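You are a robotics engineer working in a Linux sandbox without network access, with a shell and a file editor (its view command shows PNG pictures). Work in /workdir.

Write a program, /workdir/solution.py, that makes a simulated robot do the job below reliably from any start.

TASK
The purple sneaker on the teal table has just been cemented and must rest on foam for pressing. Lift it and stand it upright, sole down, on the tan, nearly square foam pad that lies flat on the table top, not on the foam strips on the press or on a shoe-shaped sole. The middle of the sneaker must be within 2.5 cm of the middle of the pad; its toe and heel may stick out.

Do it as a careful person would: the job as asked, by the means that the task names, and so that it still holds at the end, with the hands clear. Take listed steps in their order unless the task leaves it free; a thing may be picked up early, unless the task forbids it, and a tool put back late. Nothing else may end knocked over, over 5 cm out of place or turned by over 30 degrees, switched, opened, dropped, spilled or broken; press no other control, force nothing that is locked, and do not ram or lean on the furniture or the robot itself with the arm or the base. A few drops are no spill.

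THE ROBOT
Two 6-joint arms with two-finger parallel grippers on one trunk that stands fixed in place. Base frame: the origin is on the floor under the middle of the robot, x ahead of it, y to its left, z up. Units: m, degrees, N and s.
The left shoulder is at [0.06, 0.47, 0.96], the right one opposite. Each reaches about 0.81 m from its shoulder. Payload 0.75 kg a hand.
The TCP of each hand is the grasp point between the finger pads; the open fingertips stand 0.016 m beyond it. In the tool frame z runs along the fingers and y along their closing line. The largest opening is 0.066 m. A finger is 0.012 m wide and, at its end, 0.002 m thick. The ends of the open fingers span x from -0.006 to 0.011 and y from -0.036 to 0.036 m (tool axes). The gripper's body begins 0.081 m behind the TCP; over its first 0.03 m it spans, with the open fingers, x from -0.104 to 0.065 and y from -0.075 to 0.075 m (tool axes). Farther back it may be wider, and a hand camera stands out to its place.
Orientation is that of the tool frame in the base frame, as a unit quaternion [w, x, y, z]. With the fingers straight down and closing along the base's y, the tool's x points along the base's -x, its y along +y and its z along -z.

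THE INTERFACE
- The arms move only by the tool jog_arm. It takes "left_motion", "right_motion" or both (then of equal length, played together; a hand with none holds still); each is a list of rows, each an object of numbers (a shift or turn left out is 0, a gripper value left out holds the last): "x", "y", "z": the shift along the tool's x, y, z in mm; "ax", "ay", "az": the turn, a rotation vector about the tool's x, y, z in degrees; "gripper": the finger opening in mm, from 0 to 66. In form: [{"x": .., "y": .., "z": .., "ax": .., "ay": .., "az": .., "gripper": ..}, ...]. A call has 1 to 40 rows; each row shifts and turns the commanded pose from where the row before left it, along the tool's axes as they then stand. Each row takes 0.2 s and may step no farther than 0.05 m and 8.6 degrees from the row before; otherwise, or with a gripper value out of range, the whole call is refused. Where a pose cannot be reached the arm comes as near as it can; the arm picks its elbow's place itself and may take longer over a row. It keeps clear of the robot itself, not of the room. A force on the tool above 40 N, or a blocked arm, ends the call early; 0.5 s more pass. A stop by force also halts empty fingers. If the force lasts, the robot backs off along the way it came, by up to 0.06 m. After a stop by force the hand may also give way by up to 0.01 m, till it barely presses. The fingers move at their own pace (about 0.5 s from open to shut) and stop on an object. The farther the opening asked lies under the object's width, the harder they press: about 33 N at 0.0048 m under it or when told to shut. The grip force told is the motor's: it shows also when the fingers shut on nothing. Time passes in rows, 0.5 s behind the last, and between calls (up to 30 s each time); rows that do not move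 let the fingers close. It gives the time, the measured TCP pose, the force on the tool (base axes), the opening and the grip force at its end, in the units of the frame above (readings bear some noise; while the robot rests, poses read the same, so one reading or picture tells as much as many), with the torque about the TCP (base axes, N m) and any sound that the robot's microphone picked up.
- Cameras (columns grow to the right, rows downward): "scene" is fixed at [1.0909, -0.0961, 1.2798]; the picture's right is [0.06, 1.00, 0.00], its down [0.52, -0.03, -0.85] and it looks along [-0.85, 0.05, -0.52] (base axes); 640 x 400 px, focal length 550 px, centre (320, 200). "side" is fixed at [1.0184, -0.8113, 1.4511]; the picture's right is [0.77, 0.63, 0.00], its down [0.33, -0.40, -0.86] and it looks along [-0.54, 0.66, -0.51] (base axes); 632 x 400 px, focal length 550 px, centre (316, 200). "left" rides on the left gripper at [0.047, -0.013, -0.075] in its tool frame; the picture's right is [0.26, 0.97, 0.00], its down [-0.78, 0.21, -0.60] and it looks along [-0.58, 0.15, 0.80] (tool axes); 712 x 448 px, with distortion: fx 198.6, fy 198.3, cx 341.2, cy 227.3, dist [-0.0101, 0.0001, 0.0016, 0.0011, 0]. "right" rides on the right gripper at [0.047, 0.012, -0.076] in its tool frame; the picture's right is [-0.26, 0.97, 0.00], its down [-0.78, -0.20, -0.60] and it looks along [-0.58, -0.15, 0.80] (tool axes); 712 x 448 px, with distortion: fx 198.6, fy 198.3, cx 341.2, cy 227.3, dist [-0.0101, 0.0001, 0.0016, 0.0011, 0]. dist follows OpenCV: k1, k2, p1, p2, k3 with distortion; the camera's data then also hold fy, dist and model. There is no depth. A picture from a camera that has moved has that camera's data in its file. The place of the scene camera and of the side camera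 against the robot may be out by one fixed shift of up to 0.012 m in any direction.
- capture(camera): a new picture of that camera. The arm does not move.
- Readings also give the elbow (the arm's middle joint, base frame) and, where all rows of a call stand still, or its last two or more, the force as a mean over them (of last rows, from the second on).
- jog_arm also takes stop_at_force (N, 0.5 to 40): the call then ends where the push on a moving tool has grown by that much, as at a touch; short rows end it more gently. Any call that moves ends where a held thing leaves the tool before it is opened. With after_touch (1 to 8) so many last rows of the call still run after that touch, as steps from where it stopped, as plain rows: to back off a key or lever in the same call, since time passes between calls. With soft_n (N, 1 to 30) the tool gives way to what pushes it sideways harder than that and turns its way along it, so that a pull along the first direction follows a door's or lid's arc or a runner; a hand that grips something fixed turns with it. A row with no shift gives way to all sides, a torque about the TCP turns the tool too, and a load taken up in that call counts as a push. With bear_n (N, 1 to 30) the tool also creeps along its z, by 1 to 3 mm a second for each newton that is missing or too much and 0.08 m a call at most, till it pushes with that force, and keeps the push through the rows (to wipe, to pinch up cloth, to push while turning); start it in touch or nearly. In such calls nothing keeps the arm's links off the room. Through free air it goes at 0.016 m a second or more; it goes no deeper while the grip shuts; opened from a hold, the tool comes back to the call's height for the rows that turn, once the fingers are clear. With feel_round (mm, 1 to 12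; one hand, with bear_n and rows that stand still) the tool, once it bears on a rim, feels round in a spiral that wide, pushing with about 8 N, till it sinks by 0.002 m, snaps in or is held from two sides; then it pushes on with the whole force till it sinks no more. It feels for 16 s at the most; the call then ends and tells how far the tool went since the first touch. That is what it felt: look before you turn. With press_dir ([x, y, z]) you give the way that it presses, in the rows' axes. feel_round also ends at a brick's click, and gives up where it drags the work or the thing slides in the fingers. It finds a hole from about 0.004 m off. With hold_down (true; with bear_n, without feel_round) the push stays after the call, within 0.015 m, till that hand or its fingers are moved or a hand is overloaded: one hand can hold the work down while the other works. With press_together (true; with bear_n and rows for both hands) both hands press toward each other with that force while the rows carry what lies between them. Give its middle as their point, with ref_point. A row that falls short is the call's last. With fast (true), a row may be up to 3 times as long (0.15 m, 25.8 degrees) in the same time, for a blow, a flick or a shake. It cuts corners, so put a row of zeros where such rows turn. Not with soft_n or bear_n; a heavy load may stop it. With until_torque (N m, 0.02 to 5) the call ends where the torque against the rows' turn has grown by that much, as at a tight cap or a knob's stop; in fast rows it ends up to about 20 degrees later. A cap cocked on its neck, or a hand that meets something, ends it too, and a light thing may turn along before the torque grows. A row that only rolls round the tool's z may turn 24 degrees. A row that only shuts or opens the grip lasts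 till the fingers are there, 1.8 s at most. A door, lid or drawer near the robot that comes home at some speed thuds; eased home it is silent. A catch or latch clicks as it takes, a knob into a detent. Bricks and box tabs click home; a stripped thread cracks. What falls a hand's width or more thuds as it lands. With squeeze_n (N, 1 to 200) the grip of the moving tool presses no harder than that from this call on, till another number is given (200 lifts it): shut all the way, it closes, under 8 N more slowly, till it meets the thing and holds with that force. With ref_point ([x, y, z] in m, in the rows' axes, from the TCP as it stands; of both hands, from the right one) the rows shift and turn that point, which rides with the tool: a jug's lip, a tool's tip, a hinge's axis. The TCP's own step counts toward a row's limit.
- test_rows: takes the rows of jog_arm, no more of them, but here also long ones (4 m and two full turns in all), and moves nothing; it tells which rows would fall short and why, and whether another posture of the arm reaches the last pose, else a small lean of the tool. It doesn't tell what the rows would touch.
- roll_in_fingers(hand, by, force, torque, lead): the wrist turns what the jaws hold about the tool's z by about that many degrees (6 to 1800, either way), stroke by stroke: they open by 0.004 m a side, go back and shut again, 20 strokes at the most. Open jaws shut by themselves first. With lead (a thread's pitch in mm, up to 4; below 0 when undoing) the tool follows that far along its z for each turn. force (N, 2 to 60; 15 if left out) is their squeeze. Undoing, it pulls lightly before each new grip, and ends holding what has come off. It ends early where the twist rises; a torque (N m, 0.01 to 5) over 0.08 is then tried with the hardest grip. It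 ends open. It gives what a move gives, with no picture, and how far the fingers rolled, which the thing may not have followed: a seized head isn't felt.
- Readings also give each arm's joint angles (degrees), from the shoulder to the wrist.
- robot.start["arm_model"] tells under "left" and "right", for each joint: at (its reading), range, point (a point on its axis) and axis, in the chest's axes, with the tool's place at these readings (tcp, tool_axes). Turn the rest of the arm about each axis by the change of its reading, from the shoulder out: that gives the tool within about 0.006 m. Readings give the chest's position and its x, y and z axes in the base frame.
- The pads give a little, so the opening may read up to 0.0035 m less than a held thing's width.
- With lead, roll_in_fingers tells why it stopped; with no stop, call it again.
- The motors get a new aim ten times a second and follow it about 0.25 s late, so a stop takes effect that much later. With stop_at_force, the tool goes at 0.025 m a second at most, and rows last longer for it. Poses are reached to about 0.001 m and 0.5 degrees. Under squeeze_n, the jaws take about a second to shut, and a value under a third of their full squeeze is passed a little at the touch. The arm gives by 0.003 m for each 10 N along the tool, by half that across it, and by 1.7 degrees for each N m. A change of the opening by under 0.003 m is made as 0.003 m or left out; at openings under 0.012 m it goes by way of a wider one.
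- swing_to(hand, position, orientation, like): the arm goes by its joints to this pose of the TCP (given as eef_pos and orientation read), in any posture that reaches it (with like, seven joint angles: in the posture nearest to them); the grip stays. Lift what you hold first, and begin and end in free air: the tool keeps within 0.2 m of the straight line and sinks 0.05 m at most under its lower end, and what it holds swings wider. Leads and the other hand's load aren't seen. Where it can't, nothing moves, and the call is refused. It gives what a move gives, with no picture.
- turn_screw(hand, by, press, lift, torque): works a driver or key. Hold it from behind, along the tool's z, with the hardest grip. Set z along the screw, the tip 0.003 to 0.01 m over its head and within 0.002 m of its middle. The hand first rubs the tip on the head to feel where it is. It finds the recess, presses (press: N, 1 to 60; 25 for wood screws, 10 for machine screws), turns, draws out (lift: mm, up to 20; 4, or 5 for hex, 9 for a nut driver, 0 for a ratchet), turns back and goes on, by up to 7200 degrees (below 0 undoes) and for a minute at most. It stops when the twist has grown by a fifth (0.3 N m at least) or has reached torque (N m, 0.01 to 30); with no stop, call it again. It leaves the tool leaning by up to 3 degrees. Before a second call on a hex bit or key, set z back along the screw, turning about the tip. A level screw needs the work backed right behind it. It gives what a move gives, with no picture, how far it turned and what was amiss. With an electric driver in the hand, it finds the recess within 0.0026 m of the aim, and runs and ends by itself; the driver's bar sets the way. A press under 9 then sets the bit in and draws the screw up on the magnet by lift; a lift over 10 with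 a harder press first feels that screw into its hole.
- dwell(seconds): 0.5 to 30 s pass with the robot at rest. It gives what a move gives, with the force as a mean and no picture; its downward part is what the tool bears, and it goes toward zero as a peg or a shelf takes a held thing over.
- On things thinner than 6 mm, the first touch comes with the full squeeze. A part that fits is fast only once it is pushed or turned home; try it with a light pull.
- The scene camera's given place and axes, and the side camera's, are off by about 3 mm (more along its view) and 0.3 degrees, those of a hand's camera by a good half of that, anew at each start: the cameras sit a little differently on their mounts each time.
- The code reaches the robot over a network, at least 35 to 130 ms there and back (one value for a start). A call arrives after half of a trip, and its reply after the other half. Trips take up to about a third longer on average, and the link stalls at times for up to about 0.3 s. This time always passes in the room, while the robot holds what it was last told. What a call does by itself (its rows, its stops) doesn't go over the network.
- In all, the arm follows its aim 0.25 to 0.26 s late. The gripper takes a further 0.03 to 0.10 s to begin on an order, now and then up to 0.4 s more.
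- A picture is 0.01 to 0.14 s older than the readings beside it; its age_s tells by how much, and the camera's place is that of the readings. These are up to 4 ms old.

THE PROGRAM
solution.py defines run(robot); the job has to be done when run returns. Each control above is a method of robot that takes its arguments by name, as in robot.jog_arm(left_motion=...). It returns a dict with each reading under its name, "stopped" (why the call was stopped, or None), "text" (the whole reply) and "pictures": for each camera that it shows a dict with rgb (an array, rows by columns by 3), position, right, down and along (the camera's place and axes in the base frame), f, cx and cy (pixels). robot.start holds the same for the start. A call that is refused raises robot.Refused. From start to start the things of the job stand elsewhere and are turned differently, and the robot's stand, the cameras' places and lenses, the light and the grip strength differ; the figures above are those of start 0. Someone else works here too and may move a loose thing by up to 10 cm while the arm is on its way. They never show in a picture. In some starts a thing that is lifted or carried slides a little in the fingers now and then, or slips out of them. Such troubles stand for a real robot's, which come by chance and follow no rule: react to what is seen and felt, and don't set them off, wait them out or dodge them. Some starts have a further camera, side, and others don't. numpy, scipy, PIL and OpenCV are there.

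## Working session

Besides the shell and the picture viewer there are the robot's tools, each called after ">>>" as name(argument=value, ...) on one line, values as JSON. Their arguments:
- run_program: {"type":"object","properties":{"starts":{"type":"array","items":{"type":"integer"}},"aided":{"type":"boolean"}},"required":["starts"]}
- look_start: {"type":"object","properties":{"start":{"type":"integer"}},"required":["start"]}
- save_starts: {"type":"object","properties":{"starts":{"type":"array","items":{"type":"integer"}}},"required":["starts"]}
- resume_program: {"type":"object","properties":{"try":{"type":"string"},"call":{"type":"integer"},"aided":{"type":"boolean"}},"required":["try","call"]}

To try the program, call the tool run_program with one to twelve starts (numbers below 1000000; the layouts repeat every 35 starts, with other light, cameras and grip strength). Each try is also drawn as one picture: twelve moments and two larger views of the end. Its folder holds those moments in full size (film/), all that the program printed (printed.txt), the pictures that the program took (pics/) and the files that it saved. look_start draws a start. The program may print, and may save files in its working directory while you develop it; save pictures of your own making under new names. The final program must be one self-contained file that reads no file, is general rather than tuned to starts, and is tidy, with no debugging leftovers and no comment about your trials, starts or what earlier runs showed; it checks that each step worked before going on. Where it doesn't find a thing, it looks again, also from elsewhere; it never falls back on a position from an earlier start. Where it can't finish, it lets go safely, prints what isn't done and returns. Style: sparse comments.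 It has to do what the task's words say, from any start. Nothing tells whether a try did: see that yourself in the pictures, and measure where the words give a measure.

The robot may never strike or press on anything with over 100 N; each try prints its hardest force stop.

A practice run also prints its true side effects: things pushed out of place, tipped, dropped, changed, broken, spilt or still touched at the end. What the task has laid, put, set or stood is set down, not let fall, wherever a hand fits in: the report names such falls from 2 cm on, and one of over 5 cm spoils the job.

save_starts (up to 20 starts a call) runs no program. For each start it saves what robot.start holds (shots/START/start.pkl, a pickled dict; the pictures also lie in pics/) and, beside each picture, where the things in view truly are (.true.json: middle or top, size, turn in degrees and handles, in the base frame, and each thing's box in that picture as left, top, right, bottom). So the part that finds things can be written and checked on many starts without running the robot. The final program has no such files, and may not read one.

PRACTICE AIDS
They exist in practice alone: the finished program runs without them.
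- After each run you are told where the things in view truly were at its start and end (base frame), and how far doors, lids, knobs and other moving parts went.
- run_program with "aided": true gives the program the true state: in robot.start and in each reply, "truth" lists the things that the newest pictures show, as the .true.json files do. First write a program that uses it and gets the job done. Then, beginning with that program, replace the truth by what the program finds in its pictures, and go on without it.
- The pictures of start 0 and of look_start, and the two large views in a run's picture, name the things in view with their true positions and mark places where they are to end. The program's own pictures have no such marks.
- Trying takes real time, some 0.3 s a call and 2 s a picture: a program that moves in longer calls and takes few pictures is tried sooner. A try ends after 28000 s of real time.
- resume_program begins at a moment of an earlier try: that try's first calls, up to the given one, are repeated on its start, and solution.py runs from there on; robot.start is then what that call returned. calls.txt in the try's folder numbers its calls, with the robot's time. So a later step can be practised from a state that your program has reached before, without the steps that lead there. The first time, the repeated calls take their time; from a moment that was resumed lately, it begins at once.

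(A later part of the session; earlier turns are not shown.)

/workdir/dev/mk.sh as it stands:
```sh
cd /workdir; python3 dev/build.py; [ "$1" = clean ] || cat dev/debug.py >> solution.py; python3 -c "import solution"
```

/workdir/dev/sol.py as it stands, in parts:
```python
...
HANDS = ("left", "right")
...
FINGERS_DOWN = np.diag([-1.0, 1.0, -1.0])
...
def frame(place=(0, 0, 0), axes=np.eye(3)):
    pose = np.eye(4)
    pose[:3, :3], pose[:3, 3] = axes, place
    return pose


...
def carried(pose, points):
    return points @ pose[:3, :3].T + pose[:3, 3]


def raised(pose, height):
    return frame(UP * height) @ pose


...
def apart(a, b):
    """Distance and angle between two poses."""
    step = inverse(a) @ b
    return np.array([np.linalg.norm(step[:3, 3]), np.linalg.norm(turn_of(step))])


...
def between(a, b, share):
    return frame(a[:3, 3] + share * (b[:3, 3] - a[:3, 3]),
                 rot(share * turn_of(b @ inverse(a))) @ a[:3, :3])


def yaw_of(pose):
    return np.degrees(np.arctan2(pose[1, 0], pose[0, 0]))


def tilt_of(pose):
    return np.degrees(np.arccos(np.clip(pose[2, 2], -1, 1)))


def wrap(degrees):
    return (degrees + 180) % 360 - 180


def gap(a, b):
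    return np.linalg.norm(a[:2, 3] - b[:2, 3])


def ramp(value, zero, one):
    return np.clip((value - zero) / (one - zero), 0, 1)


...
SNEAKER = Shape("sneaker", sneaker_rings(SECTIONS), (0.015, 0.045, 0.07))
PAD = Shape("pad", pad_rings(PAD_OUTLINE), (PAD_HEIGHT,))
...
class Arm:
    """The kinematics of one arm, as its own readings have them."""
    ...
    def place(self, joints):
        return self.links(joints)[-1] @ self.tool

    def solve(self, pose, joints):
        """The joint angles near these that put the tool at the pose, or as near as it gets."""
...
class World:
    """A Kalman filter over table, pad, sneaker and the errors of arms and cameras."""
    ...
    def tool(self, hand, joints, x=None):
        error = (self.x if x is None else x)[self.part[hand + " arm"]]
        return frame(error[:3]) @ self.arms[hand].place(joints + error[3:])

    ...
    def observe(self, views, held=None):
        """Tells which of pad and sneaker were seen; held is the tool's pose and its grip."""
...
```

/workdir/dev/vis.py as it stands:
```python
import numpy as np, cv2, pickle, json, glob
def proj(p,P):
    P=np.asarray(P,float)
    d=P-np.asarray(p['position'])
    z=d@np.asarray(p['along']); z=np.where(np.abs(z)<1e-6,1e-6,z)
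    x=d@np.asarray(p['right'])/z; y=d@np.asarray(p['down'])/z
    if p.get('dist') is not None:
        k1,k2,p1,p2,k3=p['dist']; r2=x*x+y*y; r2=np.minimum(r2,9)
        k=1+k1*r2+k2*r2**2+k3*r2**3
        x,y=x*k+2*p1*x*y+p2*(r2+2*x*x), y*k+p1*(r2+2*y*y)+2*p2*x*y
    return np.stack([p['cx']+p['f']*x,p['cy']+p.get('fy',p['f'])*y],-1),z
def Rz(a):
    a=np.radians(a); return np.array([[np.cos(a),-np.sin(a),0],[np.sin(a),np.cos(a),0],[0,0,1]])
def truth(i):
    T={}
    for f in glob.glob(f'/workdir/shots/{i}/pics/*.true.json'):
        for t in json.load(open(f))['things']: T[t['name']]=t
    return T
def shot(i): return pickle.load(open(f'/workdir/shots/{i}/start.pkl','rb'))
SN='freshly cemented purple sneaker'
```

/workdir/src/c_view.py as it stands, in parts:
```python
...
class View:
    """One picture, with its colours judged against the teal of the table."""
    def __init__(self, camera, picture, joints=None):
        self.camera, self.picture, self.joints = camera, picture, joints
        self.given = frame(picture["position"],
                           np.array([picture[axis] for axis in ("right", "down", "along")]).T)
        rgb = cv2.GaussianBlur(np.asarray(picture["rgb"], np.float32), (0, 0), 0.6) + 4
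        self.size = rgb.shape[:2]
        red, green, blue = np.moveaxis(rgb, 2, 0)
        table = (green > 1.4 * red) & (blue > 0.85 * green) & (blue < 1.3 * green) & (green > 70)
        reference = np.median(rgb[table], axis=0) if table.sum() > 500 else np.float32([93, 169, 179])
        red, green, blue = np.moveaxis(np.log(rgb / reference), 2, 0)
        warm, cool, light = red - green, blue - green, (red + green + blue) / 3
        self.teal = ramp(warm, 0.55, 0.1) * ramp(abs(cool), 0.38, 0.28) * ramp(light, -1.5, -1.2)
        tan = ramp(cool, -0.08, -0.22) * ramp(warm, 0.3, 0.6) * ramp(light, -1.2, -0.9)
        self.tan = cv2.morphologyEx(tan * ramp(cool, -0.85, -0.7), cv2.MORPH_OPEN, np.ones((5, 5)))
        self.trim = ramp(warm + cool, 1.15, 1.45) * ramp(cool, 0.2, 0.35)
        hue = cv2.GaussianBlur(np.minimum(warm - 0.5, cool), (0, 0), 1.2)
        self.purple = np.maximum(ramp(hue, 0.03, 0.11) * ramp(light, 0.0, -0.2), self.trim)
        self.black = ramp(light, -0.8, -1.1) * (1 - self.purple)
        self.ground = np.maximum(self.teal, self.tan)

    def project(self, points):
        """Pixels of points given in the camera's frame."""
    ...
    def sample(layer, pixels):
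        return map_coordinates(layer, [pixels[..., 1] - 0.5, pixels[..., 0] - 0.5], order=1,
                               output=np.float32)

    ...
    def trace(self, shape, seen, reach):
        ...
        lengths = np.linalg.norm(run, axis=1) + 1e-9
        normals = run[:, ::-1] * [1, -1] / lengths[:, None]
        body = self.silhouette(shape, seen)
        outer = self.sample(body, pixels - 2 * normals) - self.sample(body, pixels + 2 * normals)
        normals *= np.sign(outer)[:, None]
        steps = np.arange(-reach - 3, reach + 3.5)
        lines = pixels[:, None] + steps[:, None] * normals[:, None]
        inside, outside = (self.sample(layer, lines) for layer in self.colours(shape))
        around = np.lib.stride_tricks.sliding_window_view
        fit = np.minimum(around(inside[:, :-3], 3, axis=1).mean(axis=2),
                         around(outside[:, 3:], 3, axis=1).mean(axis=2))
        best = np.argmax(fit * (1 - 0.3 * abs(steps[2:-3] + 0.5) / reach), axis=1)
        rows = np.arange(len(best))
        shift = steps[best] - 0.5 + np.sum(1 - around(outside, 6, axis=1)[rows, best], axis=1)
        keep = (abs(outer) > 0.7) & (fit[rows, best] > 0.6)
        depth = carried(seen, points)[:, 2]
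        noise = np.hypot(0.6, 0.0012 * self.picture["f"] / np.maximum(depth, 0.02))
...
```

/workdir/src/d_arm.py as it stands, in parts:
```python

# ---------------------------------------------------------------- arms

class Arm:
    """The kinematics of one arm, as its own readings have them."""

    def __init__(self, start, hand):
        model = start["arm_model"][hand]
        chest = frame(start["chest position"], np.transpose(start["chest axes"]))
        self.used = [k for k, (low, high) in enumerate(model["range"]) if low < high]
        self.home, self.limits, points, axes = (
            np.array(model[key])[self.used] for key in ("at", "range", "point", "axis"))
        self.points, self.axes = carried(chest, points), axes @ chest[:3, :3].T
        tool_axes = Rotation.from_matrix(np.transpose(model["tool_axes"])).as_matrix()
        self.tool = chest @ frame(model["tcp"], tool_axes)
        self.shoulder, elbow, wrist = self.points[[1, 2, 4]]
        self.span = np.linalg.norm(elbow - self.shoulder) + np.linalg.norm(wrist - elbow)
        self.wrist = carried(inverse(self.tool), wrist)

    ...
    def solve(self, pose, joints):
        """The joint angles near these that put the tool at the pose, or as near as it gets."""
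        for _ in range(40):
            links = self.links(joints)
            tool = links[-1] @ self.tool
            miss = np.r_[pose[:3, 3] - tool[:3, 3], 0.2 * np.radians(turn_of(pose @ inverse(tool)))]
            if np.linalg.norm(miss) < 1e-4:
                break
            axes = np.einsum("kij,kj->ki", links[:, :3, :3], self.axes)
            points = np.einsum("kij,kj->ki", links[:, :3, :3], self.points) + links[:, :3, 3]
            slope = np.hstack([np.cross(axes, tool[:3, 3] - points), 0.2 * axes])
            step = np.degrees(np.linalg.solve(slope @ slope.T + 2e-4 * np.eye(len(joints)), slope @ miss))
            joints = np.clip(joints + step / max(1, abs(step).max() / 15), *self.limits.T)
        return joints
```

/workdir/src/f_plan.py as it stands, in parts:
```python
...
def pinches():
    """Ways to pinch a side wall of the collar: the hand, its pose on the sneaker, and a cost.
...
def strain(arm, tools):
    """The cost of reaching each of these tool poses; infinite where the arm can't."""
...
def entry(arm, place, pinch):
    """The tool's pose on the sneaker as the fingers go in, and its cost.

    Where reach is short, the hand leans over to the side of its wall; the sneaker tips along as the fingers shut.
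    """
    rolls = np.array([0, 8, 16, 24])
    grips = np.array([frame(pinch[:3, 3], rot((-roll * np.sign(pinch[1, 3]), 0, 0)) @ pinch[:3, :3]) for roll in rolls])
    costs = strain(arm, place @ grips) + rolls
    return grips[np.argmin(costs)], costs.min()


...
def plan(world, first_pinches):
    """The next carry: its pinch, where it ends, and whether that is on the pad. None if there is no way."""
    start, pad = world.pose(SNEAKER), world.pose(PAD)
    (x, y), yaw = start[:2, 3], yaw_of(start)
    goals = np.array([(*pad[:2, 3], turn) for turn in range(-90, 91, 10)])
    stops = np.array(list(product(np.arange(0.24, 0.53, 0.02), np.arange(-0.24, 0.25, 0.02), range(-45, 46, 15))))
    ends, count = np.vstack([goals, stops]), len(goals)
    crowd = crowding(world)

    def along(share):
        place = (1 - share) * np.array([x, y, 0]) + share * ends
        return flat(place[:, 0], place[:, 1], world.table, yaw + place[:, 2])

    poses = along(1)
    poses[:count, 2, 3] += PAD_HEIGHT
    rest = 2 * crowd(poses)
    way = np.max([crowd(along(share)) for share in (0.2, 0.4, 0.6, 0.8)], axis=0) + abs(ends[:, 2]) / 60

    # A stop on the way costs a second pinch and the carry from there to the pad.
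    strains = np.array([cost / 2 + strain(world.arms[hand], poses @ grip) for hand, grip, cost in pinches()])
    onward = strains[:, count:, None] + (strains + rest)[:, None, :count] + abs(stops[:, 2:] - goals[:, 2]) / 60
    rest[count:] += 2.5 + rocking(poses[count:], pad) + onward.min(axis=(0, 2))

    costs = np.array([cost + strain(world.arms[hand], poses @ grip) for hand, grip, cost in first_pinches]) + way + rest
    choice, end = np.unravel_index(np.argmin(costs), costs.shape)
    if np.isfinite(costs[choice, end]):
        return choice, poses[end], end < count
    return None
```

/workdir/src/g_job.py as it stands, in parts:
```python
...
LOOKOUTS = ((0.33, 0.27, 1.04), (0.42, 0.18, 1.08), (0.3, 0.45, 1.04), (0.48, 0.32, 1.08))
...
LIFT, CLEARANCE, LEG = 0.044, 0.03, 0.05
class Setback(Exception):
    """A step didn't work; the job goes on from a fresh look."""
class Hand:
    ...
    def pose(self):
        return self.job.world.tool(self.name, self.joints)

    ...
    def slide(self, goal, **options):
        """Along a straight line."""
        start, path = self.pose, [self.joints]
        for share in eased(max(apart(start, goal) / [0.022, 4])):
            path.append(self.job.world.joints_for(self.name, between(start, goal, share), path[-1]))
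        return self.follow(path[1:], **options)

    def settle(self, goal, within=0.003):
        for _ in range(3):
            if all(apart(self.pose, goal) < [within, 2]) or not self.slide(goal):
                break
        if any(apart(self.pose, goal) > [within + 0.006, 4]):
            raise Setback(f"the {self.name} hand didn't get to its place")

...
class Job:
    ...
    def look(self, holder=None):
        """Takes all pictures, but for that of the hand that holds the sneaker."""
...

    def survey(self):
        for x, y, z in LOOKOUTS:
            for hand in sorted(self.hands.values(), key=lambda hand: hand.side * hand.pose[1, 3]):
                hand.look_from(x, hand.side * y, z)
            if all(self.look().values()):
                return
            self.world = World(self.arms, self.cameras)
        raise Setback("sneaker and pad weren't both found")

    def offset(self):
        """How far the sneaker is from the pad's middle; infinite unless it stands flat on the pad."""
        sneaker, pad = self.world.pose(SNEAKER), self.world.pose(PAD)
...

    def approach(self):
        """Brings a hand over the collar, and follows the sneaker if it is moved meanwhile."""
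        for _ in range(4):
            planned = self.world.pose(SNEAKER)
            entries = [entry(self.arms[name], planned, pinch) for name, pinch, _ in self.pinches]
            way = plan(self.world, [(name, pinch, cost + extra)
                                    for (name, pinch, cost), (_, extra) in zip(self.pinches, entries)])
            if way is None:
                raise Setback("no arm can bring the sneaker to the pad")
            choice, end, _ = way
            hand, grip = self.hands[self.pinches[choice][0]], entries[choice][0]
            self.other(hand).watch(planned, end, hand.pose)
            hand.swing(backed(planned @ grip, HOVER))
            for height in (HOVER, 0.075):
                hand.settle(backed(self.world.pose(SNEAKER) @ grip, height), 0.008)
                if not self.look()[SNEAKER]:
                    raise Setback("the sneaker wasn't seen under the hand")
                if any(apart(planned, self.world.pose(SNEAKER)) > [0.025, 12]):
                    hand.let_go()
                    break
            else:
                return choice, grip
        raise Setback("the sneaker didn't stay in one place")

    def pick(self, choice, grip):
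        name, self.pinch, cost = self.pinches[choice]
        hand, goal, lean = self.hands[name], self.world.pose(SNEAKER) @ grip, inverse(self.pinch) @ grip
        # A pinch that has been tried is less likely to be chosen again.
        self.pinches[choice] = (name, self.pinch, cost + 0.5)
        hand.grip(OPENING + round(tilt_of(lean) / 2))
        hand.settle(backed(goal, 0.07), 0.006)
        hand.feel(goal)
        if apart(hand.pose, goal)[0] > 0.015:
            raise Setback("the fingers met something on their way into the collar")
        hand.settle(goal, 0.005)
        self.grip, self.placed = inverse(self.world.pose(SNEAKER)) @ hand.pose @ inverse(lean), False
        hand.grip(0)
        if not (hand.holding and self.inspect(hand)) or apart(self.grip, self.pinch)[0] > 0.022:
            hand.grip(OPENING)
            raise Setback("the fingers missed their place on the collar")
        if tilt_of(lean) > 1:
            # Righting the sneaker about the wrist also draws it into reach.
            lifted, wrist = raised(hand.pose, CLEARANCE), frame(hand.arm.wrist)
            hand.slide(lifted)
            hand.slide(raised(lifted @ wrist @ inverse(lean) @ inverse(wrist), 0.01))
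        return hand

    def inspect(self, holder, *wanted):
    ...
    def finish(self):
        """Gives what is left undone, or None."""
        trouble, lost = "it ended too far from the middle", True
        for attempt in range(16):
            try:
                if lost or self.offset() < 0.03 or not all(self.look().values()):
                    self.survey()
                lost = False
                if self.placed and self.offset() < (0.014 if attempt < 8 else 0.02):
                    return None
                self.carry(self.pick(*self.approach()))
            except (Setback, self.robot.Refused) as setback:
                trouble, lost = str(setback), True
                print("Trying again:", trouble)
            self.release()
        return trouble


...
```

```bash
cd /workdir; cp -r src src_bak2; python3 - <<'E'
import re
def sub(f,a,b):
    s=open(f).read(); assert s.count(a)==1,(f,a,s.count(a)); open(f,'w').write(s.replace(a,b))
sub('src/d_arm.py','''# ---------------------------------------------------------------- arms

''','''# ---------------------------------------------------------------- arms

# With a straighter elbow, the joints' friction reads as a hard push on the tool.
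ELBOW, LEAST_BEND = 2, 36


''')
sub('src/d_arm.py','''        self.points, self.axes = carried''','''        self.limits[ELBOW, 0] = LEAST_BEND
        self.points, self.axes = carried''')
sub('src/d_arm.py','''            step = np.degrees(''','''            slope[joints == np.where(slope @ miss < 0, *self.limits.T)] = 0
            step = np.degrees(''')
sub('src/f_plan.py','''    costs = strain(arm, place @ grips) + rolls
''','''    costs = strain(arm, place @ grips) + 6 * (rolls > 0) + rolls / 8
''')
sub('src/f_plan.py','''    rest = 2 * crowd(poses)
''','''    rest = 2 * crowd(poses)
    rest[count:][rest[count:] > 6] = np.inf
''')
sub('src/g_job.py','''    def survey(self):
        for x, y, z in LOOKOUTS:''','''    def survey(self):
        """Tells whether sneaker and pad were both found from one of the lookouts."""
        for x, y, z in 2 * LOOKOUTS:''')
sub('src/g_job.py','''            if all(self.look().values()):
                return
            self.world = World(self.arms, self.cameras)
        raise Setback("sneaker and pad weren't both found")
''','''            if all(self.look().values()):
                return True
            self.world = World(self.arms, self.cameras)
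        return False
''')
sub('src/g_job.py','''                return choice, grip
''','''                return choice, grip, end
''')
sub('src/g_job.py','''    def pick(self, choice, grip):
        name, self.pinch, cost = self.pinches[choice]
        hand, goal, lean = self.hands[name], self.world.pose(SNEAKER) @ grip, inverse(self.pinch) @ grip
''','''    def pick(self, choice, grip, end):
        name, self.pinch, cost = self.pinches[choice]
        hand, start = self.hands[name], self.world.pose(SNEAKER)
        goal, lean = start @ grip, inverse(self.pinch) @ grip
''')
sub('src/g_job.py','''        self.grip, self.placed = inverse(self.world.pose(SNEAKER)) @ hand.pose @ inverse(lean), False
''','''        self.grip, self.placed = inverse(start) @ hand.pose @ inverse(lean), False
''')
sub('src/g_job.py','''            # Righting the sneaker about the wrist also draws it into reach.
            lifted, wrist = raised(hand.pose, CLEARANCE), frame(hand.arm.wrist)
            hand.slide(lifted)
            hand.slide(raised(lifted @ wrist @ inverse(lean) @ inverse(wrist), 0.01))
        return hand
''','''            # The sneaker is righted on its way over the table, as soon as the arm's reach allows.
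            shares = np.linspace(0, 1, 21)
            tools = np.array([between(start, end, share) for share in shares]) @ self.pinch
            upright = tools[np.argmin(strain(hand.arm, tools) + 40 * shares * gap(start, end))]
            hand.slide(raised(hand.pose, LIFT))
            hand.settle(raised(upright, LIFT), 0.008)
        return hand
''')
sub('src/g_job.py','''                if lost or self.offset() < 0.03 or not all(self.look().values()):
                    self.survey()
                lost = False
''','''                if (lost or self.offset() < 0.03 or not all(self.look().values())) and not self.survey():
                    return "sneaker and pad weren't both found"
                lost = False
''')
E
grep -n "RESET\|HELD\|fuse sneaker" runs/01[345]_start0/debug.txt | cut -c1-170 | head -30; ls -d runs/*start0 runs/*start35; grep -v fuse runs/016_start35/debug.txt | cut -c1-220 | head -24
```

```text
5:     fuse pad True {'scene': 0.66, 'right': 0.77, 'left': 0.67, 'side': 0.78} u 6 [1.5 0.8 2.9 2.7] RESET
6:     fuse sneaker True {'scene': 0.41, 'right': 0.58, 'side': 0.64} u 2 [1.1 2.1 4.8] RESET
14:     fuse sneaker True {'scene': 0.41, 'right': 0.71, 'left': 0.44, 'side': 0.65} u 8 [1.4 8.  4.3 4.4] 
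19:     fuse sneaker True {'scene': 0.41, 'right': 0.6, 'left': 0.44, 'side': 0.52} u 2 [1.3 8.5 4.6 3.5] 
28:     fuse sneaker True {'scene': 0.42, 'left': 0.34} u 4 [2.6 3.3] 
29:     fuse sneaker True {'scene': 0.44, 'left': 0.34} u 1 [2.8 2.8] 
31:HELD 3 right grip [-39.4  27.5  46.3] toe down -1.1 roll -2.9 sag 1 low 2 w 0.0036 32.9 TRUE tilt 5 rise 4
39:     fuse sneaker True {'scene': 0.39, 'side': 0.3} u 2 [ 1.5 11.3] 
40:     fuse sneaker False {'scene': 0.39} u 0 [] 
42:HELD 4 right grip [-37.2  26.9  45.9] toe down -1.3 roll -5.3 sag 2 low 43 w 0.0034 33.3 TRUE tilt 5 rise 44
58:     fuse sneaker True {'scene': 0.44, 'left': 0.27, 'side': 0.27} u 5 [ 3.2  5.  10.2] 
59:     fuse sneaker True {'scene': 0.45, 'left': 0.27, 'side': 0.29} u 5 [ 3.3  5.3 10.8] 
61:HELD 5 right grip [-39.1  25.4  51.2] toe down -0.2 roll -10.4 sag 2 low -2 w 0.0037 33.0 TRUE tilt 5 rise 5
71:     fuse sneaker True {'scene': 0.46, 'right': 0.78, 'side': 0.79} u 2 [2.8 4.2 7.1] RESET
79:     fuse sneaker True {'scene': 0.44, 'right': 0.59, 'left': 0.32, 'side': 0.77} u 2 [2.  3.7 1.2 7.3] 
84:     fuse sneaker True {'scene': 0.45, 'right': 0.39, 'left': 0.32, 'side': 0.42} u 1 [1.9 2.4 1.1 3.6] 
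93:     fuse sneaker True {'scene': 0.39, 'left': 0.3, 'side': 0.44} u 15 [ 5.8  5.7 16.4] 
94:     fuse sneaker True {'scene': 0.42, 'left': 0.3, 'side': 0.53} u 7 [ 5.5  6.4 14. ] 
96:HELD 9 right grip [-47.7  26.7  51.3] toe down 0.6 roll -11.2 sag 3 low -3 w 0.0043 32.7 TRUE tilt 3 rise 2
102:     fuse sneaker True {'scene': 0.39, 'side': 0.4} u 2 [10.3 14. ] 
103:     fuse sneaker True {'scene': 0.4, 'side': 0.4} u 1 [11.2 14. ] 
105:HELD 10 right grip [-45.1  25.3  47.5] toe down -4.0 roll -7.8 sag 5 low 41 w 0.0042 33.0 TRUE tilt 3 rise 44
110:     fuse sneaker True {'scene': 0.51, 'left': 0.28, 'side': 0.48} u 4 [16.1 31. ] 
111:     fuse sneaker True {'scene': 0.48, 'left': 0.4, 'side': 0.46} u 2 [16.1 27.5] 
113:HELD 11 right grip [-48.9  25.   49.3] toe down -0.3 roll -1.9 sag 1 low 42 w 0.0042 33.0 TRUE tilt 4 rise 41
124:     fuse sneaker True {'scene': 0.55, 'left': 0.41, 'side': 0.58} u 19 [25.8 94.2 23.7] 
125:     fuse sneaker True {'scene': 0.54, 'left': 0.43, 'side': 0.59} u 20 [27.  96.5 22.8] 
127:HELD 12 right grip [-48.9  24.9  49.5] toe down -0.7 roll 0.3 sag 2 low 2 w 0.0042 33.1 TRUE tilt 4 rise 3
133:     fuse sneaker True {'scene': 0.71, 'right': 0.87, 'left': 0.65, 'side': 0.92} u 3 [5.  4.8 5.3 6.7] RESET
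141:     fuse sneaker True {'scene': 0.68, 'right': 0.98, 'left': 0.73, 'side': 0.84} u 3 [3.9 7.4 4.6 5.2] 
runs/013_start0
runs/014_start35
runs/016_start35
runs/018_start0
runs/018_start35
  t3.0 left rows 12   F [14.1, -6.4, 6.5] w 0.0661 f 0.0  
     swing to [ 330.  270. 1040.] err [-0.4  1.3  3.1] 1.0deg
  t5.4 right rows 9   F [12.5, 7.4, 3.5] w 0.0661 f 0.1  
     swing to [ 330. -270. 1040.] err [-0.7 -1.   0.6] 0.5deg
LOOK [True, True] | pad [303.1 117.3 709.6] yaw 86.3 tilt 0.3 ERR [-3.9  3.3 -0.4] 0.3 truetilt 0 | sneaker [ 513.7 -163.3  709.5] yaw 134.8 tilt 0.0 ERR [-6.3  1.6 -0.5] -0.2 truetilt 0
PLAN right wall 0.028 turned False lean 11 -> [303.1 117.3] yaw 105 final True
  t13.0 left rows 11   F [-15.0, -0.9, -7.0] w 0.0661 f 0.1  
     swing to [ 420.  417. 1020.] err [ 1.   0.5 -2. ] 0.7deg
  t19.6 right rows 30   F [-27.8, -10.8, -4.9] w 0.0661 f 0.1  
     swing to [ 542. -217.  909.] err [ 0.9  0.4 -3.4] 0.6deg
LOOK [True, True] | pad [302.2 115.6 712.2] yaw 86.4 tilt 0.4 ERR [-4.8  1.6  2.2] 0.4 truetilt 0 | sneaker [ 513.8 -165.1  712.5] yaw 134.8 tilt 0.4 ERR [-6.  -0.3  2.5] -0.2 truetilt 0
  t23.7 right rows 6   F [21.3, 9.1, -1.7] w 0.0661 f 0.0  
     slide to [ 530. -214.  838.] err [-2.2 -0.3 -6.9] 0.7deg
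LOOK [True, True] | pad [301.9 116.1 711.5] yaw 86.5 tilt 0.3 ERR [-5.2  2.1  1.5] 0.5 truetilt 0 | sneaker [ 535.7 -108.5  712.3] yaw 138.5 tilt 0.3 ERR [-5.1  0.3  2.3] -0.5 truetilt 0
  t27.5 right rows 6   F [-28.6, -12.6, -4.6] w 0.0661 f 0.1  
     slide to [ 544. -222.  910.] err [1.2 0.9 7.2] 0.7deg
Trying again: no arm can bring the sneaker to the pad
  t34.4 right rows 30   F [12.9, 4.9, 4.4] w 0.0661 f 0.0  
     swing to [ 330. -270. 1040.] err [-2.3 -0.4  0.9] 0.6deg
  t37.4 left rows 12   F [13.4, -7.4, 5.3] w 0.0661 f 0.0  
     swing to [ 330.  270. 1040.] err [-2.3 -0.4  0.1] 0.5deg
LOOK [True, True] | pad [301.8 116.1 712.1] yaw 86.5 tilt 0.3 ERR [-5.3  2.1  2.1] 0.5 truetilt 0 | sneaker [ 535.9 -108.7  712.7] yaw 138.6 tilt 0.1 ERR [-5.1  0.2  2.7] -0.4 truetilt 0
Trying again: no arm can bring the sneaker to the pad
LOOK [True, True] | pad [301.4 116.3 712.4] yaw 86.4 tilt 0.3 ERR [-5.7  2.3  2.4] 0.4 truetilt 0 | sneaker [ 535.5 -108.6  712.9] yaw 138.7 tilt 0.2 ERR [-5.6  0.3  2.9] -0.3 truetilt 0
```

```bash
cd /workdir; cat dev/t_held.py; cat dev/build.py; python3 - <<'E'
import cv2,numpy as np
for n,pts in (('runs/018_start0/pics/033_scene.png',[(60,330),(20,230),(330,190),(250,200),(100,370),(200,325),(240,290),(170,300),(235,235)]),('runs/018_start0/pics/035_side.png',[(100,350),(170,250),(260,380),(295,337),(290,320)])):
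    im=cv2.imread(n)[:,:,::-1].astype(np.float32); rgb=cv2.GaussianBlur(im,(0,0),.6)+4
    r,g,b=np.moveaxis(rgb,2,0); t=(g>1.4*r)&(b>.85*g)&(b<1.3*g)&(g>70); ref=np.median(rgb[t],axis=0)
    L=np.log(rgb/ref)
    for x,y in pts:
        r,g,b=L[y,x]; print(n[-14:],x,y,im[y,x],'warm %.2f cool %.2f light %.2f'%(r-g,b-g,(r+g+b)/3))
E
```

```text
import sys; sys.path.insert(0,'dev')
from replay import *
ims=[]
run=sys.argv[1]; ks=[int(k) for k in sys.argv[2].split(',')]; cam=sys.argv[3]
def each(k,W,views,held,T,seen):
    if k not in ks: return
    pose=W.pose(SNEAKER)
    for v in views:
        if v.camera!=cam: continue
        s=v.align(SNEAKER,W.eye(v),pose)
        print(k,'eye',W.eye(v)[:3,3]*1000,'given',v.given[:3,3]*1000,T.get('sneaker'))
        ims.append(tile(W,v,pose,s,size=600,text=f'{run} {k} {v.camera} fused'))
        ims.append(tile(W,v,s.pose if s else pose,s,size=600,text='own'))
        ims.append(cv2.resize(v.picture['rgb'][:,:,::-1],(953,600)))
replay(run,max(ks)+1,each)
cv2.imwrite('dev/t.png',np.vstack([np.hstack(ims[k:k+3]) for k in range(0,len(ims),3)]))
import glob,sys,os
def build(out='solution.py',parts=None):
    s=''.join(open(f).read() for f in sorted(glob.glob('/workdir/src/*.py')) if parts is None or os.path.basename(f)[0] in parts)
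    k='1' if os.path.exists('/workdir/dev/sections1.txt') else '0'
    s=s.replace('@SECTIONS@','\n'.join('    '+l for l in open(f'/workdir/dev/sections{k}.txt').read().strip().split('\n'))).replace('@PAD@',open(f'/workdir/dev/pad{k}.txt').read().strip())
    open(out,'w').write(s)
if __name__=='__main__': build(*sys.argv[1:])
/033_scene.png 60 330 [156. 171. 194.] warm 0.49 cool 0.07 light 0.43
/033_scene.png 20 230 [125. 131. 137.] warm 0.54 cool -0.01 light 0.16
/033_scene.png 330 190 [11. 13. 12.] warm 0.49 cool -0.05 light -1.95
/033_scene.png 250 200 [142. 156. 173.] warm 0.49 cool 0.05 light 0.34
/033_scene.png 100 370 [105. 118. 134.] warm 0.47 cool 0.07 light 0.06
/033_scene.png 200 325 [ 90. 100. 116.] warm 0.48 cool 0.08 light -0.08
/033_scene.png 240 290 [171. 186. 209.] warm 0.50 cool 0.06 light 0.49
/033_scene.png 170 300 [74. 38. 96.] warm 1.17 cool 0.79 light -0.50
/033_scene.png 235 235 [110. 110. 126.] warm 0.59 cool 0.10 light -0.14
s/035_side.png 100 350 [198. 213. 244.] warm 0.51 cool 0.05 light 0.51
s/035_side.png 170 250 [182. 197. 229.] warm 0.50 cool 0.06 light 0.44
s/035_side.png 260 380 [ 9. 10. 12.] warm 0.48 cool 0.04 light -2.25
s/035_side.png 295 337 [151. 135. 132.] warm 0.70 cool -0.12 light 0.02
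s/035_side.png 290 320 [22. 20. 27.] warm 0.65 cool 0.18 light -1.61
```

```bash
cd /workdir; export OMP_NUM_THREADS=1 OPENBLAS_NUM_THREADS=1; python3 dev/build.py dev/sol_base.py abcdef; python3 - <<'E'
def sub(f,a,b):
    s=open(f).read(); assert s.count(a)==1,(f,a,s.count(a)); open(f,'w').write(s.replace(a,b))
sub('src/c_view.py','''        self.ground = np.maximum(self.teal, self.tan)
''','''        self.ground = np.maximum(self.teal, self.tan)
        self.pale = cv2.morphologyEx(ramp(light, -0.1, 0.1) * (1 - self.trim), cv2.MORPH_OPEN, np.ones((5, 5)))
''')
sub('src/c_view.py','''        around = np.lib.stride_tricks''','''        # Beyond the table's edge, only the dark upper stands out against the floor.
        pale = self.sample(self.pale, lines) * (points[:, 2:] > 0.035)
        inside, outside = inside * (1 - pale), np.maximum(outside, pale)
        around = np.lib.stride_tricks''')
E
python3 dev/build.py dev/sol_pale.py abcdef
cat > dev/t_cmp.py <<'E'
import sys,pickle,importlib; sys.path.insert(0,'dev')
m=importlib.import_module(sys.argv[1]); globals().update({k:v for k,v in vars(m).items() if not k.startswith('__')})
out=[]
_f=World.fuse
def f(self,s,*a):
    if s and s[0].shape.name=='sneaker': self.w={x.view.camera:round(float(x.quality),2) for x in s}
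    return _f(self,s,*a)
World.fuse=f
for r in sys.argv[2:]:
    run,*n=r.split(':'); st,L=pickle.load(open(f'runs/{run}/log.pkl','rb'))
    arms={h:Arm(st,h) for h in HANDS}; W=World(arms,st['pictures'])
    for k,(vs,held,T) in enumerate(L[:int(n[0]) if n else None]):
        W.w={}; seen=W.observe([View(*v) for v in vs],held); p=W.pose(SNEAKER); t=T['sneaker']
        e=(carried(p,np.array([0,0,.049]))-t['centre'])*1000-(carried(W.pose(PAD),np.array([0,0,.006]))-T['pad']['centre'])*1000
        out.append((run,k,held is not None,bool(seen[SNEAKER]),W.w,e,tilt_of(p)-t['tilt'],wrap(yaw_of(p)-t['yaw'])))
pickle.dump(out,open(f'dev/cmp_{sys.argv[1]}.pkl','wb'))
E
R="018_start0:8 018_start35:7 014_start35 018_start6 018_start17 018_start31 016_start49 016_start68 016_start63 016_start66"
(timeout 560 python3 dev/t_cmp.py sol_base $R & timeout 560 python3 dev/t_cmp.py sol_pale $R; wait); ls -la dev/cmp*
```

```text
-rw-r--r-- 1 agent agent 27384 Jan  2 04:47 dev/cmp_sol_base.pkl
-rw-r--r-- 1 agent agent 27408 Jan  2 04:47 dev/cmp_sol_pale.pkl
```

```bash
cd /workdir; cat > dev/t_cmp2.py <<'E'
import pickle,sys,numpy as np
np.set_printoptions(precision=1,suppress=True,linewidth=220)
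A,B=(pickle.load(open(f'dev/cmp_{n}.pkl','rb')) for n in sys.argv[1:3])
for n,X in zip(sys.argv[1:3],(A,B)):
    for held in (False,True):
        S=[x for x in X if x[2]==held]; s=[x for x in S if x[3]]
        e=np.array([x[5] for x in s]); w=np.array([sum(x[4].values()) for x in s])
        print(n,'held' if held else 'free',len(S),'seen',len(s),'rms',np.sqrt((e**2).mean(0)),'max',abs(e).max(0),'tilt rms %.1f max %.1f'%(np.sqrt(np.mean([x[6]**2 for x in s])),max(abs(x[6]) for x in s)),'yaw %.1f'%np.sqrt(np.mean([x[7]**2 for x in s])),'weight mean %.2f min %.2f'%(w.mean(),w.min()))
for a,b in zip(A,B):
    if a[0][-2:] in('t0','35') or a[3]!=b[3] or abs(a[5]-b[5]).max()>3: print(a[:4],a[4],a[5],'%.1f'%a[6],'|',b[3],b[4],b[5],'%.1f'%b[6])
E
python3 dev/t_cmp2.py sol_base sol_pale
```

```text
sol_base free 69 seen 69 rms [1.1 2.5 1. ] max [2.6 5.6 3.3] tilt rms 0.6 max 1.8 yaw 0.4 weight mean 2.49 min 1.25
sol_base held 119 seen 112 rms [2.6 2.7 2.7] max [5.4 7.8 7.4] tilt rms 1.1 max 4.6 yaw 1.2 weight mean 1.34 min 0.42
sol_pale free 69 seen 69 rms [1.1 2.5 0.9] max [2.7 5.6 2.8] tilt rms 0.6 max 1.5 yaw 0.4 weight mean 2.60 min 1.35
sol_pale held 119 seen 112 rms [2.6 2.6 2.7] max [5.5 7.8 7.5] tilt rms 1.2 max 4.1 yaw 1.3 weight mean 1.42 min 0.63
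('018_start0', 0, False, True) {'scene': 0.41, 'right': 0.61, 'side': 0.63} [ 1.  -0.7 -0.4] 0.2 | True {'scene': 0.81, 'right': 0.61, 'left': 0.29, 'side': 0.63} [ 1.3 -1.2 -0.3] 0.2
('018_start0', 1, False, True) {'scene': 0.42, 'right': 0.52, 'left': 0.44, 'side': 0.58} [ 1.9 -1.9  0.2] 0.3 | True {'scene': 0.8, 'right': 0.5, 'left': 0.56, 'side': 0.59} [ 1.5 -2.  -0. ] 0.4
('018_start0', 2, False, True) {'scene': 0.41, 'right': 0.41, 'left': 0.45, 'side': 0.52} [ 2.4 -2.3  0.3] 0.4 | True {'scene': 0.77, 'right': 0.4, 'left': 0.56, 'side': 0.53} [ 1.8 -2.   0. ] 0.6
('018_start0', 3, True, True) {'scene': 0.43, 'left': 0.26, 'side': 0.59} [ 1.  -2.5 -0.7] -1.1 | True {'scene': 0.64, 'left': 0.42, 'side': 0.58} [ 1.  -1.  -1.3] -0.9
('018_start0', 4, True, False) {} [ 0.1 -3.2  0.2] 0.6 | False {} [-0.5 -2.4  2.6] 0.6
('018_start0', 5, True, False) {} [ 2.  -3.6  1.6] 0.5 | False {'left': 0.26} [ 1.4 -2.9  3.7] 0.5
('018_start0', 6, True, False) {} [ 2.  -3.6  1. ] 0.5 | False {} [ 1.5 -3.   3.2] 0.5
('018_start0', 7, True, False) {} [ 1.5 -3.4  0.4] 2.0 | False {'left': 0.25} [ 0.9 -2.7  2.6] 2.0
('018_start35', 0, False, True) {'scene': 0.51, 'right': 0.63, 'side': 0.59} [-0.6 -1.2 -0.4] 0.1 | True {'scene': 0.56, 'right': 0.61, 'left': 0.3, 'side': 0.59} [-0.7 -1.2 -0.1] 0.3
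('018_start35', 1, False, True) {'scene': 0.51, 'right': 0.45, 'left': 0.51, 'side': 0.58} [-0.3 -1.6 -0.1] 0.1 | True {'scene': 0.59, 'right': 0.45, 'left': 0.67, 'side': 0.6} [-0.3 -1.7  0.2] 0.3
('018_start35', 2, False, True) {'scene': 0.51, 'right': 0.41, 'left': 0.49, 'side': 0.58} [ 0.1 -1.8 -0. ] 0.2 | True {'scene': 0.62, 'right': 0.4, 'left': 0.64, 'side': 0.59} [ 0.1 -1.9  0.2] 0.4
('018_start35', 3, True, True) {'scene': 0.43, 'left': 0.41, 'side': 0.48} [-1.4 -2.5 -2.6] -1.1 | True {'scene': 0.43, 'left': 0.61, 'side': 0.48} [-2.5 -3.4 -3. ] -1.4
('018_start35', 4, True, False) {} [-1.6 -5.2 -3.3] 0.4 | False {} [-1.9 -5.5 -6.2] 0.4
('018_start35', 5, True, False) {} [-1.3 -5.5 -2.6] 0.4 | False {} [-1.7 -5.7 -5.4] 0.4
('018_start35', 6, True, False) {} [-1.6 -4.8 -2.8] 0.4 | False {} [-2.  -5.  -5.4] 0.4
('014_start35', 0, False, True) {'scene': 0.5, 'right': 0.64, 'side': 0.57} [-0.8 -1.  -0.4] 0.1 | True {'scene': 0.56, 'right': 0.61, 'left': 0.3, 'side': 0.57} [-0.8 -1.2 -0.1] 0.3
('014_start35', 1, False, True) {'scene': 0.51, 'left': 0.48, 'side': 0.53} [-0.3 -0.4  0.5] 0.4 | True {'scene': 0.59, 'left': 0.58, 'side': 0.53} [-0.7 -0.   0.8] 0.4
('014_start35', 2, False, True) {'scene': 0.56, 'left': 0.45, 'side': 0.6} [ 0.6 -1.3  0.6] 0.5 | True {'scene': 0.63, 'left': 0.58, 'side': 0.6} [-0.  -0.6  0.8] 0.4
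('014_start35', 3, True, True) {'scene': 0.47, 'left': 0.4, 'side': 0.53} [ 0.8 -1.8  0.9] -0.3 | True {'scene': 0.5, 'left': 0.55, 'side': 0.53} [ 0.8 -1.2 -0.2] -0.0
('014_start35', 4, True, True) {'scene': 0.42, 'left': 0.27, 'side': 0.52} [-1.5 -2.  -1.2] 0.1 | True {'scene': 0.47, 'left': 0.38, 'side': 0.5} [-0.9 -1.4 -1.4] -0.3
('014_start35', 5, True, True) {'scene': 0.42, 'left': 0.43, 'side': 0.51} [ 0.3 -0.8  0.8] -0.3 | True {'scene': 0.64, 'left': 0.58, 'side': 0.53} [ 1.  -0.5  0. ] 0.2
('014_start35', 6, True, True) {'scene': 0.46, 'left': 0.45, 'side': 0.54} [1.8 0.2 1.2] 0.4 | True {'scene': 0.62, 'left': 0.56, 'side': 0.52} [2.7 0.5 0.6] 1.8
('014_start35', 7, True, True) {'scene': 0.58, 'left': 0.46, 'side': 0.55} [2.2 0.1 2. ] 1.3 | True {'scene': 0.65, 'left': 0.57, 'side': 0.54} [2.9 0.1 2. ] 1.0
('014_start35', 8, True, True) {'scene': 0.53, 'left': 0.49, 'side': 0.48} [3.6 0.7 2.6] 1.9 | True {'scene': 0.56, 'left': 0.6, 'side': 0.51} [4.1 0.3 2.6] 0.3
('014_start35', 9, True, True) {'scene': 0.57, 'left': 0.42, 'side': 0.63} [ 2.9  0.4 -0.9] 0.1 | True {'scene': 0.6, 'left': 0.45, 'side': 0.63} [ 3.8 -0.3 -0.4] -0.3
('014_start35', 10, True, True) {'scene': 0.49, 'left': 0.41, 'side': 0.66} [ 4.5 -1.3  0.9] -1.2 | True {'scene': 0.55, 'left': 0.57, 'side': 0.64} [ 5.1 -1.5  1.2] -1.2
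('014_start35', 11, True, True) {'scene': 0.59, 'left': 0.55, 'side': 0.65} [ 4.3 -0.6 -0.9] -0.2 | True {'scene': 0.6, 'left': 0.44, 'side': 0.64} [ 5.2 -0.3  3.6] 1.5
('014_start35', 12, False, True) {'scene': 0.62, 'right': 0.66, 'left': 0.63, 'side': 0.82} [-0.  -0.7 -1. ] 1.8 | True {'scene': 0.64, 'right': 0.65, 'left': 0.75, 'side': 0.82} [ 0.4 -1.2 -0.4] 1.5
```

```bash
cd /workdir; export OMP_NUM_THREADS=1 OPENBLAS_NUM_THREADS=1; (timeout 550 python3 dev/t_plan.py 16 > dev/plan.txt 2>&1 &) ; sleep 5; python3 - <<'E'
import pickle,numpy as np,sys
sys.path.insert(0,'dev')
from sol_pale import *
np.set_printoptions(precision=1,suppress=True,linewidth=200)
st,L=pickle.load(open('runs/018_start2/log.pkl','rb'))
a=Arm(st,'left'); j=np.array([60,40,60,0,80,0.])
for y in (0.05,0,-0.03,-0.06,-0.1,-0.15,-0.1,0,0.05):
    g=frame((0.39,y,0.76),FINGERS_DOWN); j=a.solve(g,j); p=a.place(j)
    print(y,j,(p[:3,3]-g[:3,3])*1000,apart(p,g)[1].round(1))
E
sleep 400; cat dev/plan.txt | cut -c1-260
```

```text
0.05 [51.8 51.  67.5  0.  61.6 51.8] [-0.  0. -0.] 0.0
0 [54.9 60.4 48.3  0.  71.3 54.9] [-0.  0. -0.] 0.0
-0.03 [56.6 66.5 36.   0.  76.4 56.5] [-2.1  3.2  0. ] 1.1
-0.06 [58.1 66.6 36.   0.  72.8 58. ] [-8.7 14.   0. ] 4.7
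-0.1 [59.9 66.8 36.   0.  67.7 59.9] [-17.   29.4   0.2] 9.6
-0.15 [62.  67.2 36.   0.  61.2 61.9] [-26.8  50.3   0.7] 15.7
-0.1 [59.9 66.8 36.   0.  67.7 59.9] [-17.   29.4   0.2] 9.6
0 [54.9 60.4 48.3  0.  71.3 54.9] [-0.  0. -0.] 0.0
0.05 [51.8 51.  67.5  0.  61.6 51.8] [-0.  0.  0.] 0.0
 0 [ 0.518 -0.165] -> [0.304 0.114] | right wall 0.028 t 0 lean 11 roll 0 -> [0.304 0.114] yaw 105
      [ 0.61  -0.156] 160 [0.304 0.114]  NONE
      [ 0.603 -0.202] 105 [0.304 0.114]  | right wall 0.028 t 0 lean 20 roll 8 -> [0.304 0.114] yaw 125
      [ 0.561 -0.081] 138 [0.304 0.114]  | right wall 0.028 t 1 lean 20 roll 24 -> [0.304 0.114] yaw 128
      [ 0.58  -0.104] 144 [0.304 0.114]  | right wall 0.028 t 1 lean 11 roll 24 -> [ 0.5  -0.08] yaw 114 | right wall 0.028 t 0 lean 20 roll 0 -> [0.304 0.114] yaw 124
      [ 0.605 -0.176] 144 [0.304 0.114]  | right wall 0.028 t 1 lean 11 roll 24 -> [ 0.5  -0.08] yaw 114 | right wall 0.028 t 0 lean 20 roll 0 -> [0.304 0.114] yaw 124
      [ 0.572 -0.209] 143 [0.304 0.114]  | right wall 0.028 t 1 lean 11 roll 16 -> [ 0.5 -0.1] yaw 113 | right wall 0.028 t 0 lean 20 roll 0 -> [0.304 0.114] yaw 123
 1 [ 0.28  -0.031] -> [0.45  0.265] | right wall -0.033 t 0 lean 11 roll 0 -> [0.3  0.04] yaw 90 | left wall 0.028 t 1 lean 4 roll 0 -> [0.45  0.265] yaw 90
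 2 [ 0.4   -0.018] -> [0.346 0.284] | right wall 0.028 t 0 lean 11 roll 0 -> [0.3  0.02] yaw 90 | left wall 0.028 t 1 lean 4 roll 0 -> [0.346 0.284] yaw 90
 3 [ 0.279 -0.231] -> [0.322 0.298] | right wall -0.033 t 0 lean 11 roll 0 -> [0.38 0.08] yaw 60 | left wall 0.028 t 1 lean 11 roll 0 -> [0.322 0.298] yaw 70
 4 [ 0.269 -0.276] -> [0.289 0.15 ] | right wall -0.033 t 0 lean 20 roll 0 -> [0.289 0.15 ] yaw 80
 5 [ 0.237 -0.28 ] -> [0.302 0.115] | right wall -0.033 t 0 lean 11 roll 0 -> [0.302 0.115] yaw 70
 6 [ 0.386 -0.208] -> [0.427 0.221] | right wall 0.028 t 0 lean 11 roll 0 -> [ 0.3 -0. ] yaw 90 | left wall 0.028 t 1 lean 4 roll 0 -> [0.427 0.221] yaw 90
 7 [ 0.264 -0.244] -> [0.368 0.136] | right wall -0.033 t 0 lean 20 roll 0 -> [0.368 0.136] yaw 60
 8 [ 0.384 -0.15 ] -> [0.349 0.231] | right wall 0.028 t 0 lean 11 roll 0 -> [0.4  0.04] yaw 45 | left wall 0.028 t 1 lean 4 roll 0 -> [0.349 0.231] yaw 65
 9 [ 0.324 -0.248] -> [0.259 0.083] | right wall -0.033 t 0 lean 11 roll 0 -> [0.259 0.083] yaw 90
10 [ 0.281 -0.261] -> [0.356 0.102] | right wall -0.033 t 0 lean 20 roll 0 -> [0.356 0.102] yaw 90
11 [ 0.307 -0.147] -> [0.287 0.186] | right wall 0.028 t 0 lean 20 roll 0 -> [0.287 0.186] yaw 80
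12 [ 0.335 -0.138] -> [0.327 0.115] | right wall 0.028 t 0 lean 20 roll 0 -> [0.327 0.115] yaw 90
13 [ 0.321 -0.291] -> [0.324 0.085] | right wall 0.028 t 0 lean 11 roll 0 -> [0.324 0.085] yaw 90
14 [ 0.302 -0.194] -> [0.332 0.151] | right wall 0.028 t 0 lean 20 roll 0 -> [0.332 0.151] yaw 90
15 [ 0.346 -0.226] -> [0.373 0.096] | right wall 0.028 t 0 lean 20 roll 0 -> [0.373 0.096] yaw 90
16 [ 0.277 -0.156] -> [0.341 0.135] | right wall -0.033 t 0 lean 20 roll 0 -> [0.341 0.135] yaw 70
17 [ 0.368 -0.249] -> [0.372 0.09 ] | right wall 0.028 t 0 lean 11 roll 0 -> [0.372 0.09 ] yaw 80
18 [ 0.345 -0.235] -> [0.262 0.206] | right wall 0.028 t 0 lean 11 roll 0 -> [0.32 0.02] yaw 45 | left wall -0.033 t 1 lean 4 roll 0 -> [0.262 0.206] yaw 75
19 [ 0.278 -0.111] -> [0.328 0.303] | right wall -0.033 t 0 lean 11 roll 0 -> [0.34 0.08] yaw 60 | left wall 0.028 t 1 lean 11 roll 0 -> [0.328 0.303] yaw 70
20 [ 0.276 -0.075] -> [0.378 0.224] | right wall -0.033 t 0 lean 11 roll 0 -> [0.28 0.02] yaw 105 | left wall 0.028 t 1 lean 4 roll 0 -> [0.378 0.224] yaw 105
21 [ 0.306 -0.272] -> [0.368 0.197] | right wall 0.028 t 0 lean 20 roll 0 -> [0.32 0.14] yaw 91 BORNE | left wall 0.028 t 1 lean 11 roll 0 -> [0.368 0.197] yaw 91
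22 [ 0.3   -0.085] -> [0.288 0.245] | right wall 0.028 t 0 lean 11 roll 0 -> [0.32 0.02] yaw 45 | left wall 0.028 t 1 lean 11 roll 0 -> [0.288 0.245] yaw 105
23 [ 0.345 -0.34 ] -> [0.298 0.257] | right wall 0.028 t 0 lean 11 roll 0 -> [0.32 0.04] yaw 45 | left wall 0.028 t 1 lean 11 roll 0 -> [0.298 0.257] yaw 85
24 [ 0.371 -0.304] -> [0.455 0.246] | right wall 0.028 t 0 lean 11 roll 0 -> [0.32 0.04] yaw 90 | left wall 0.028 t 1 lean 4 roll 0 -> [0.455 0.246] yaw 90
25 [ 0.331 -0.196] -> [0.368 0.199] | right wall 0.028 t 0 lean 11 roll 0 -> [ 0.28 -0.  ] yaw 105 | left wall 0.028 t 1 lean 4 roll 0 -> [0.368 0.199] yaw 105
26 [ 0.255 -0.091] -> [0.287 0.296] | right wall -0.033 t 0 lean 11 roll 0 -> [0.32 0.04] yaw 90 | left wall 0.028 t 1 lean 4 roll 0 -> [0.287 0.296] yaw 90
27 [ 0.256 -0.125] -> [0.317 0.219] | right wall -0.033 t 0 lean 11 roll 0 -> [0.38 0.06] yaw 45 | left wall 0.028 t 1 lean 11 roll 0 -> [0.317 0.219] yaw 85
28 [ 0.284 -0.143] -> [0.293 0.168] | right wall 0.028 t 0 lean 20 roll 0 -> [0.293 0.168] yaw 90
29 [ 0.297 -0.246] -> [0.267 0.17 ] | right wall -0.033 t 0 lean 20 roll 0 -> [0.267 0.17 ] yaw 80
30 [ 0.282 -0.148] -> [0.372 0.243] | right wall -0.033 t 0 lean 11 roll 0 -> [0.3  0.02] yaw 91 | left wall 0.028 t 1 lean 4 roll 0 -> [0.372 0.243] yaw 91
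31 [ 0.397 -0.221] -> [0.328 0.307] | right wall 0.028 t 0 lean 11 roll 0 -> [0.3  0.06] yaw 90 | left wall 0.028 t 1 lean 4 roll 0 -> [0.328 0.307] yaw 90
32 [ 0.298 -0.201] -> [0.301 0.209] | right wall 0.028 t 0 lean 11 roll 0 -> [0.4  0.06] yaw 60 | left wall 0.028 t 1 lean 4 roll 0 -> [0.301 0.209] yaw 80
33 [ 0.378 -0.227] -> [0.416 0.175] | right wall 0.028 t 0 lean 20 roll 0 -> [0.34 0.14] yaw 90 BORNE | left wall 0.028 t 1 lean 11 roll 0 -> [0.416 0.175] yaw 90
34 [ 0.331 -0.231] -> [0.329 0.098] | right wall 0.028 t 0 lean 11 roll 0 -> [0.329 0.098] yaw 90
total, none, rolled, three legs, over [432   1   5   0   0]
```

```bash
cd /workdir; tail -12 solution.py > dev/hack_roll.py; head -3 dev/hack_roll.py; bash dev/mk.sh; cat dev/hack_roll.py >> solution.py; python3 -c "import solution"
```

```text
_entry = entry
_first = [True]
def entry(arm, place, pinch):
```

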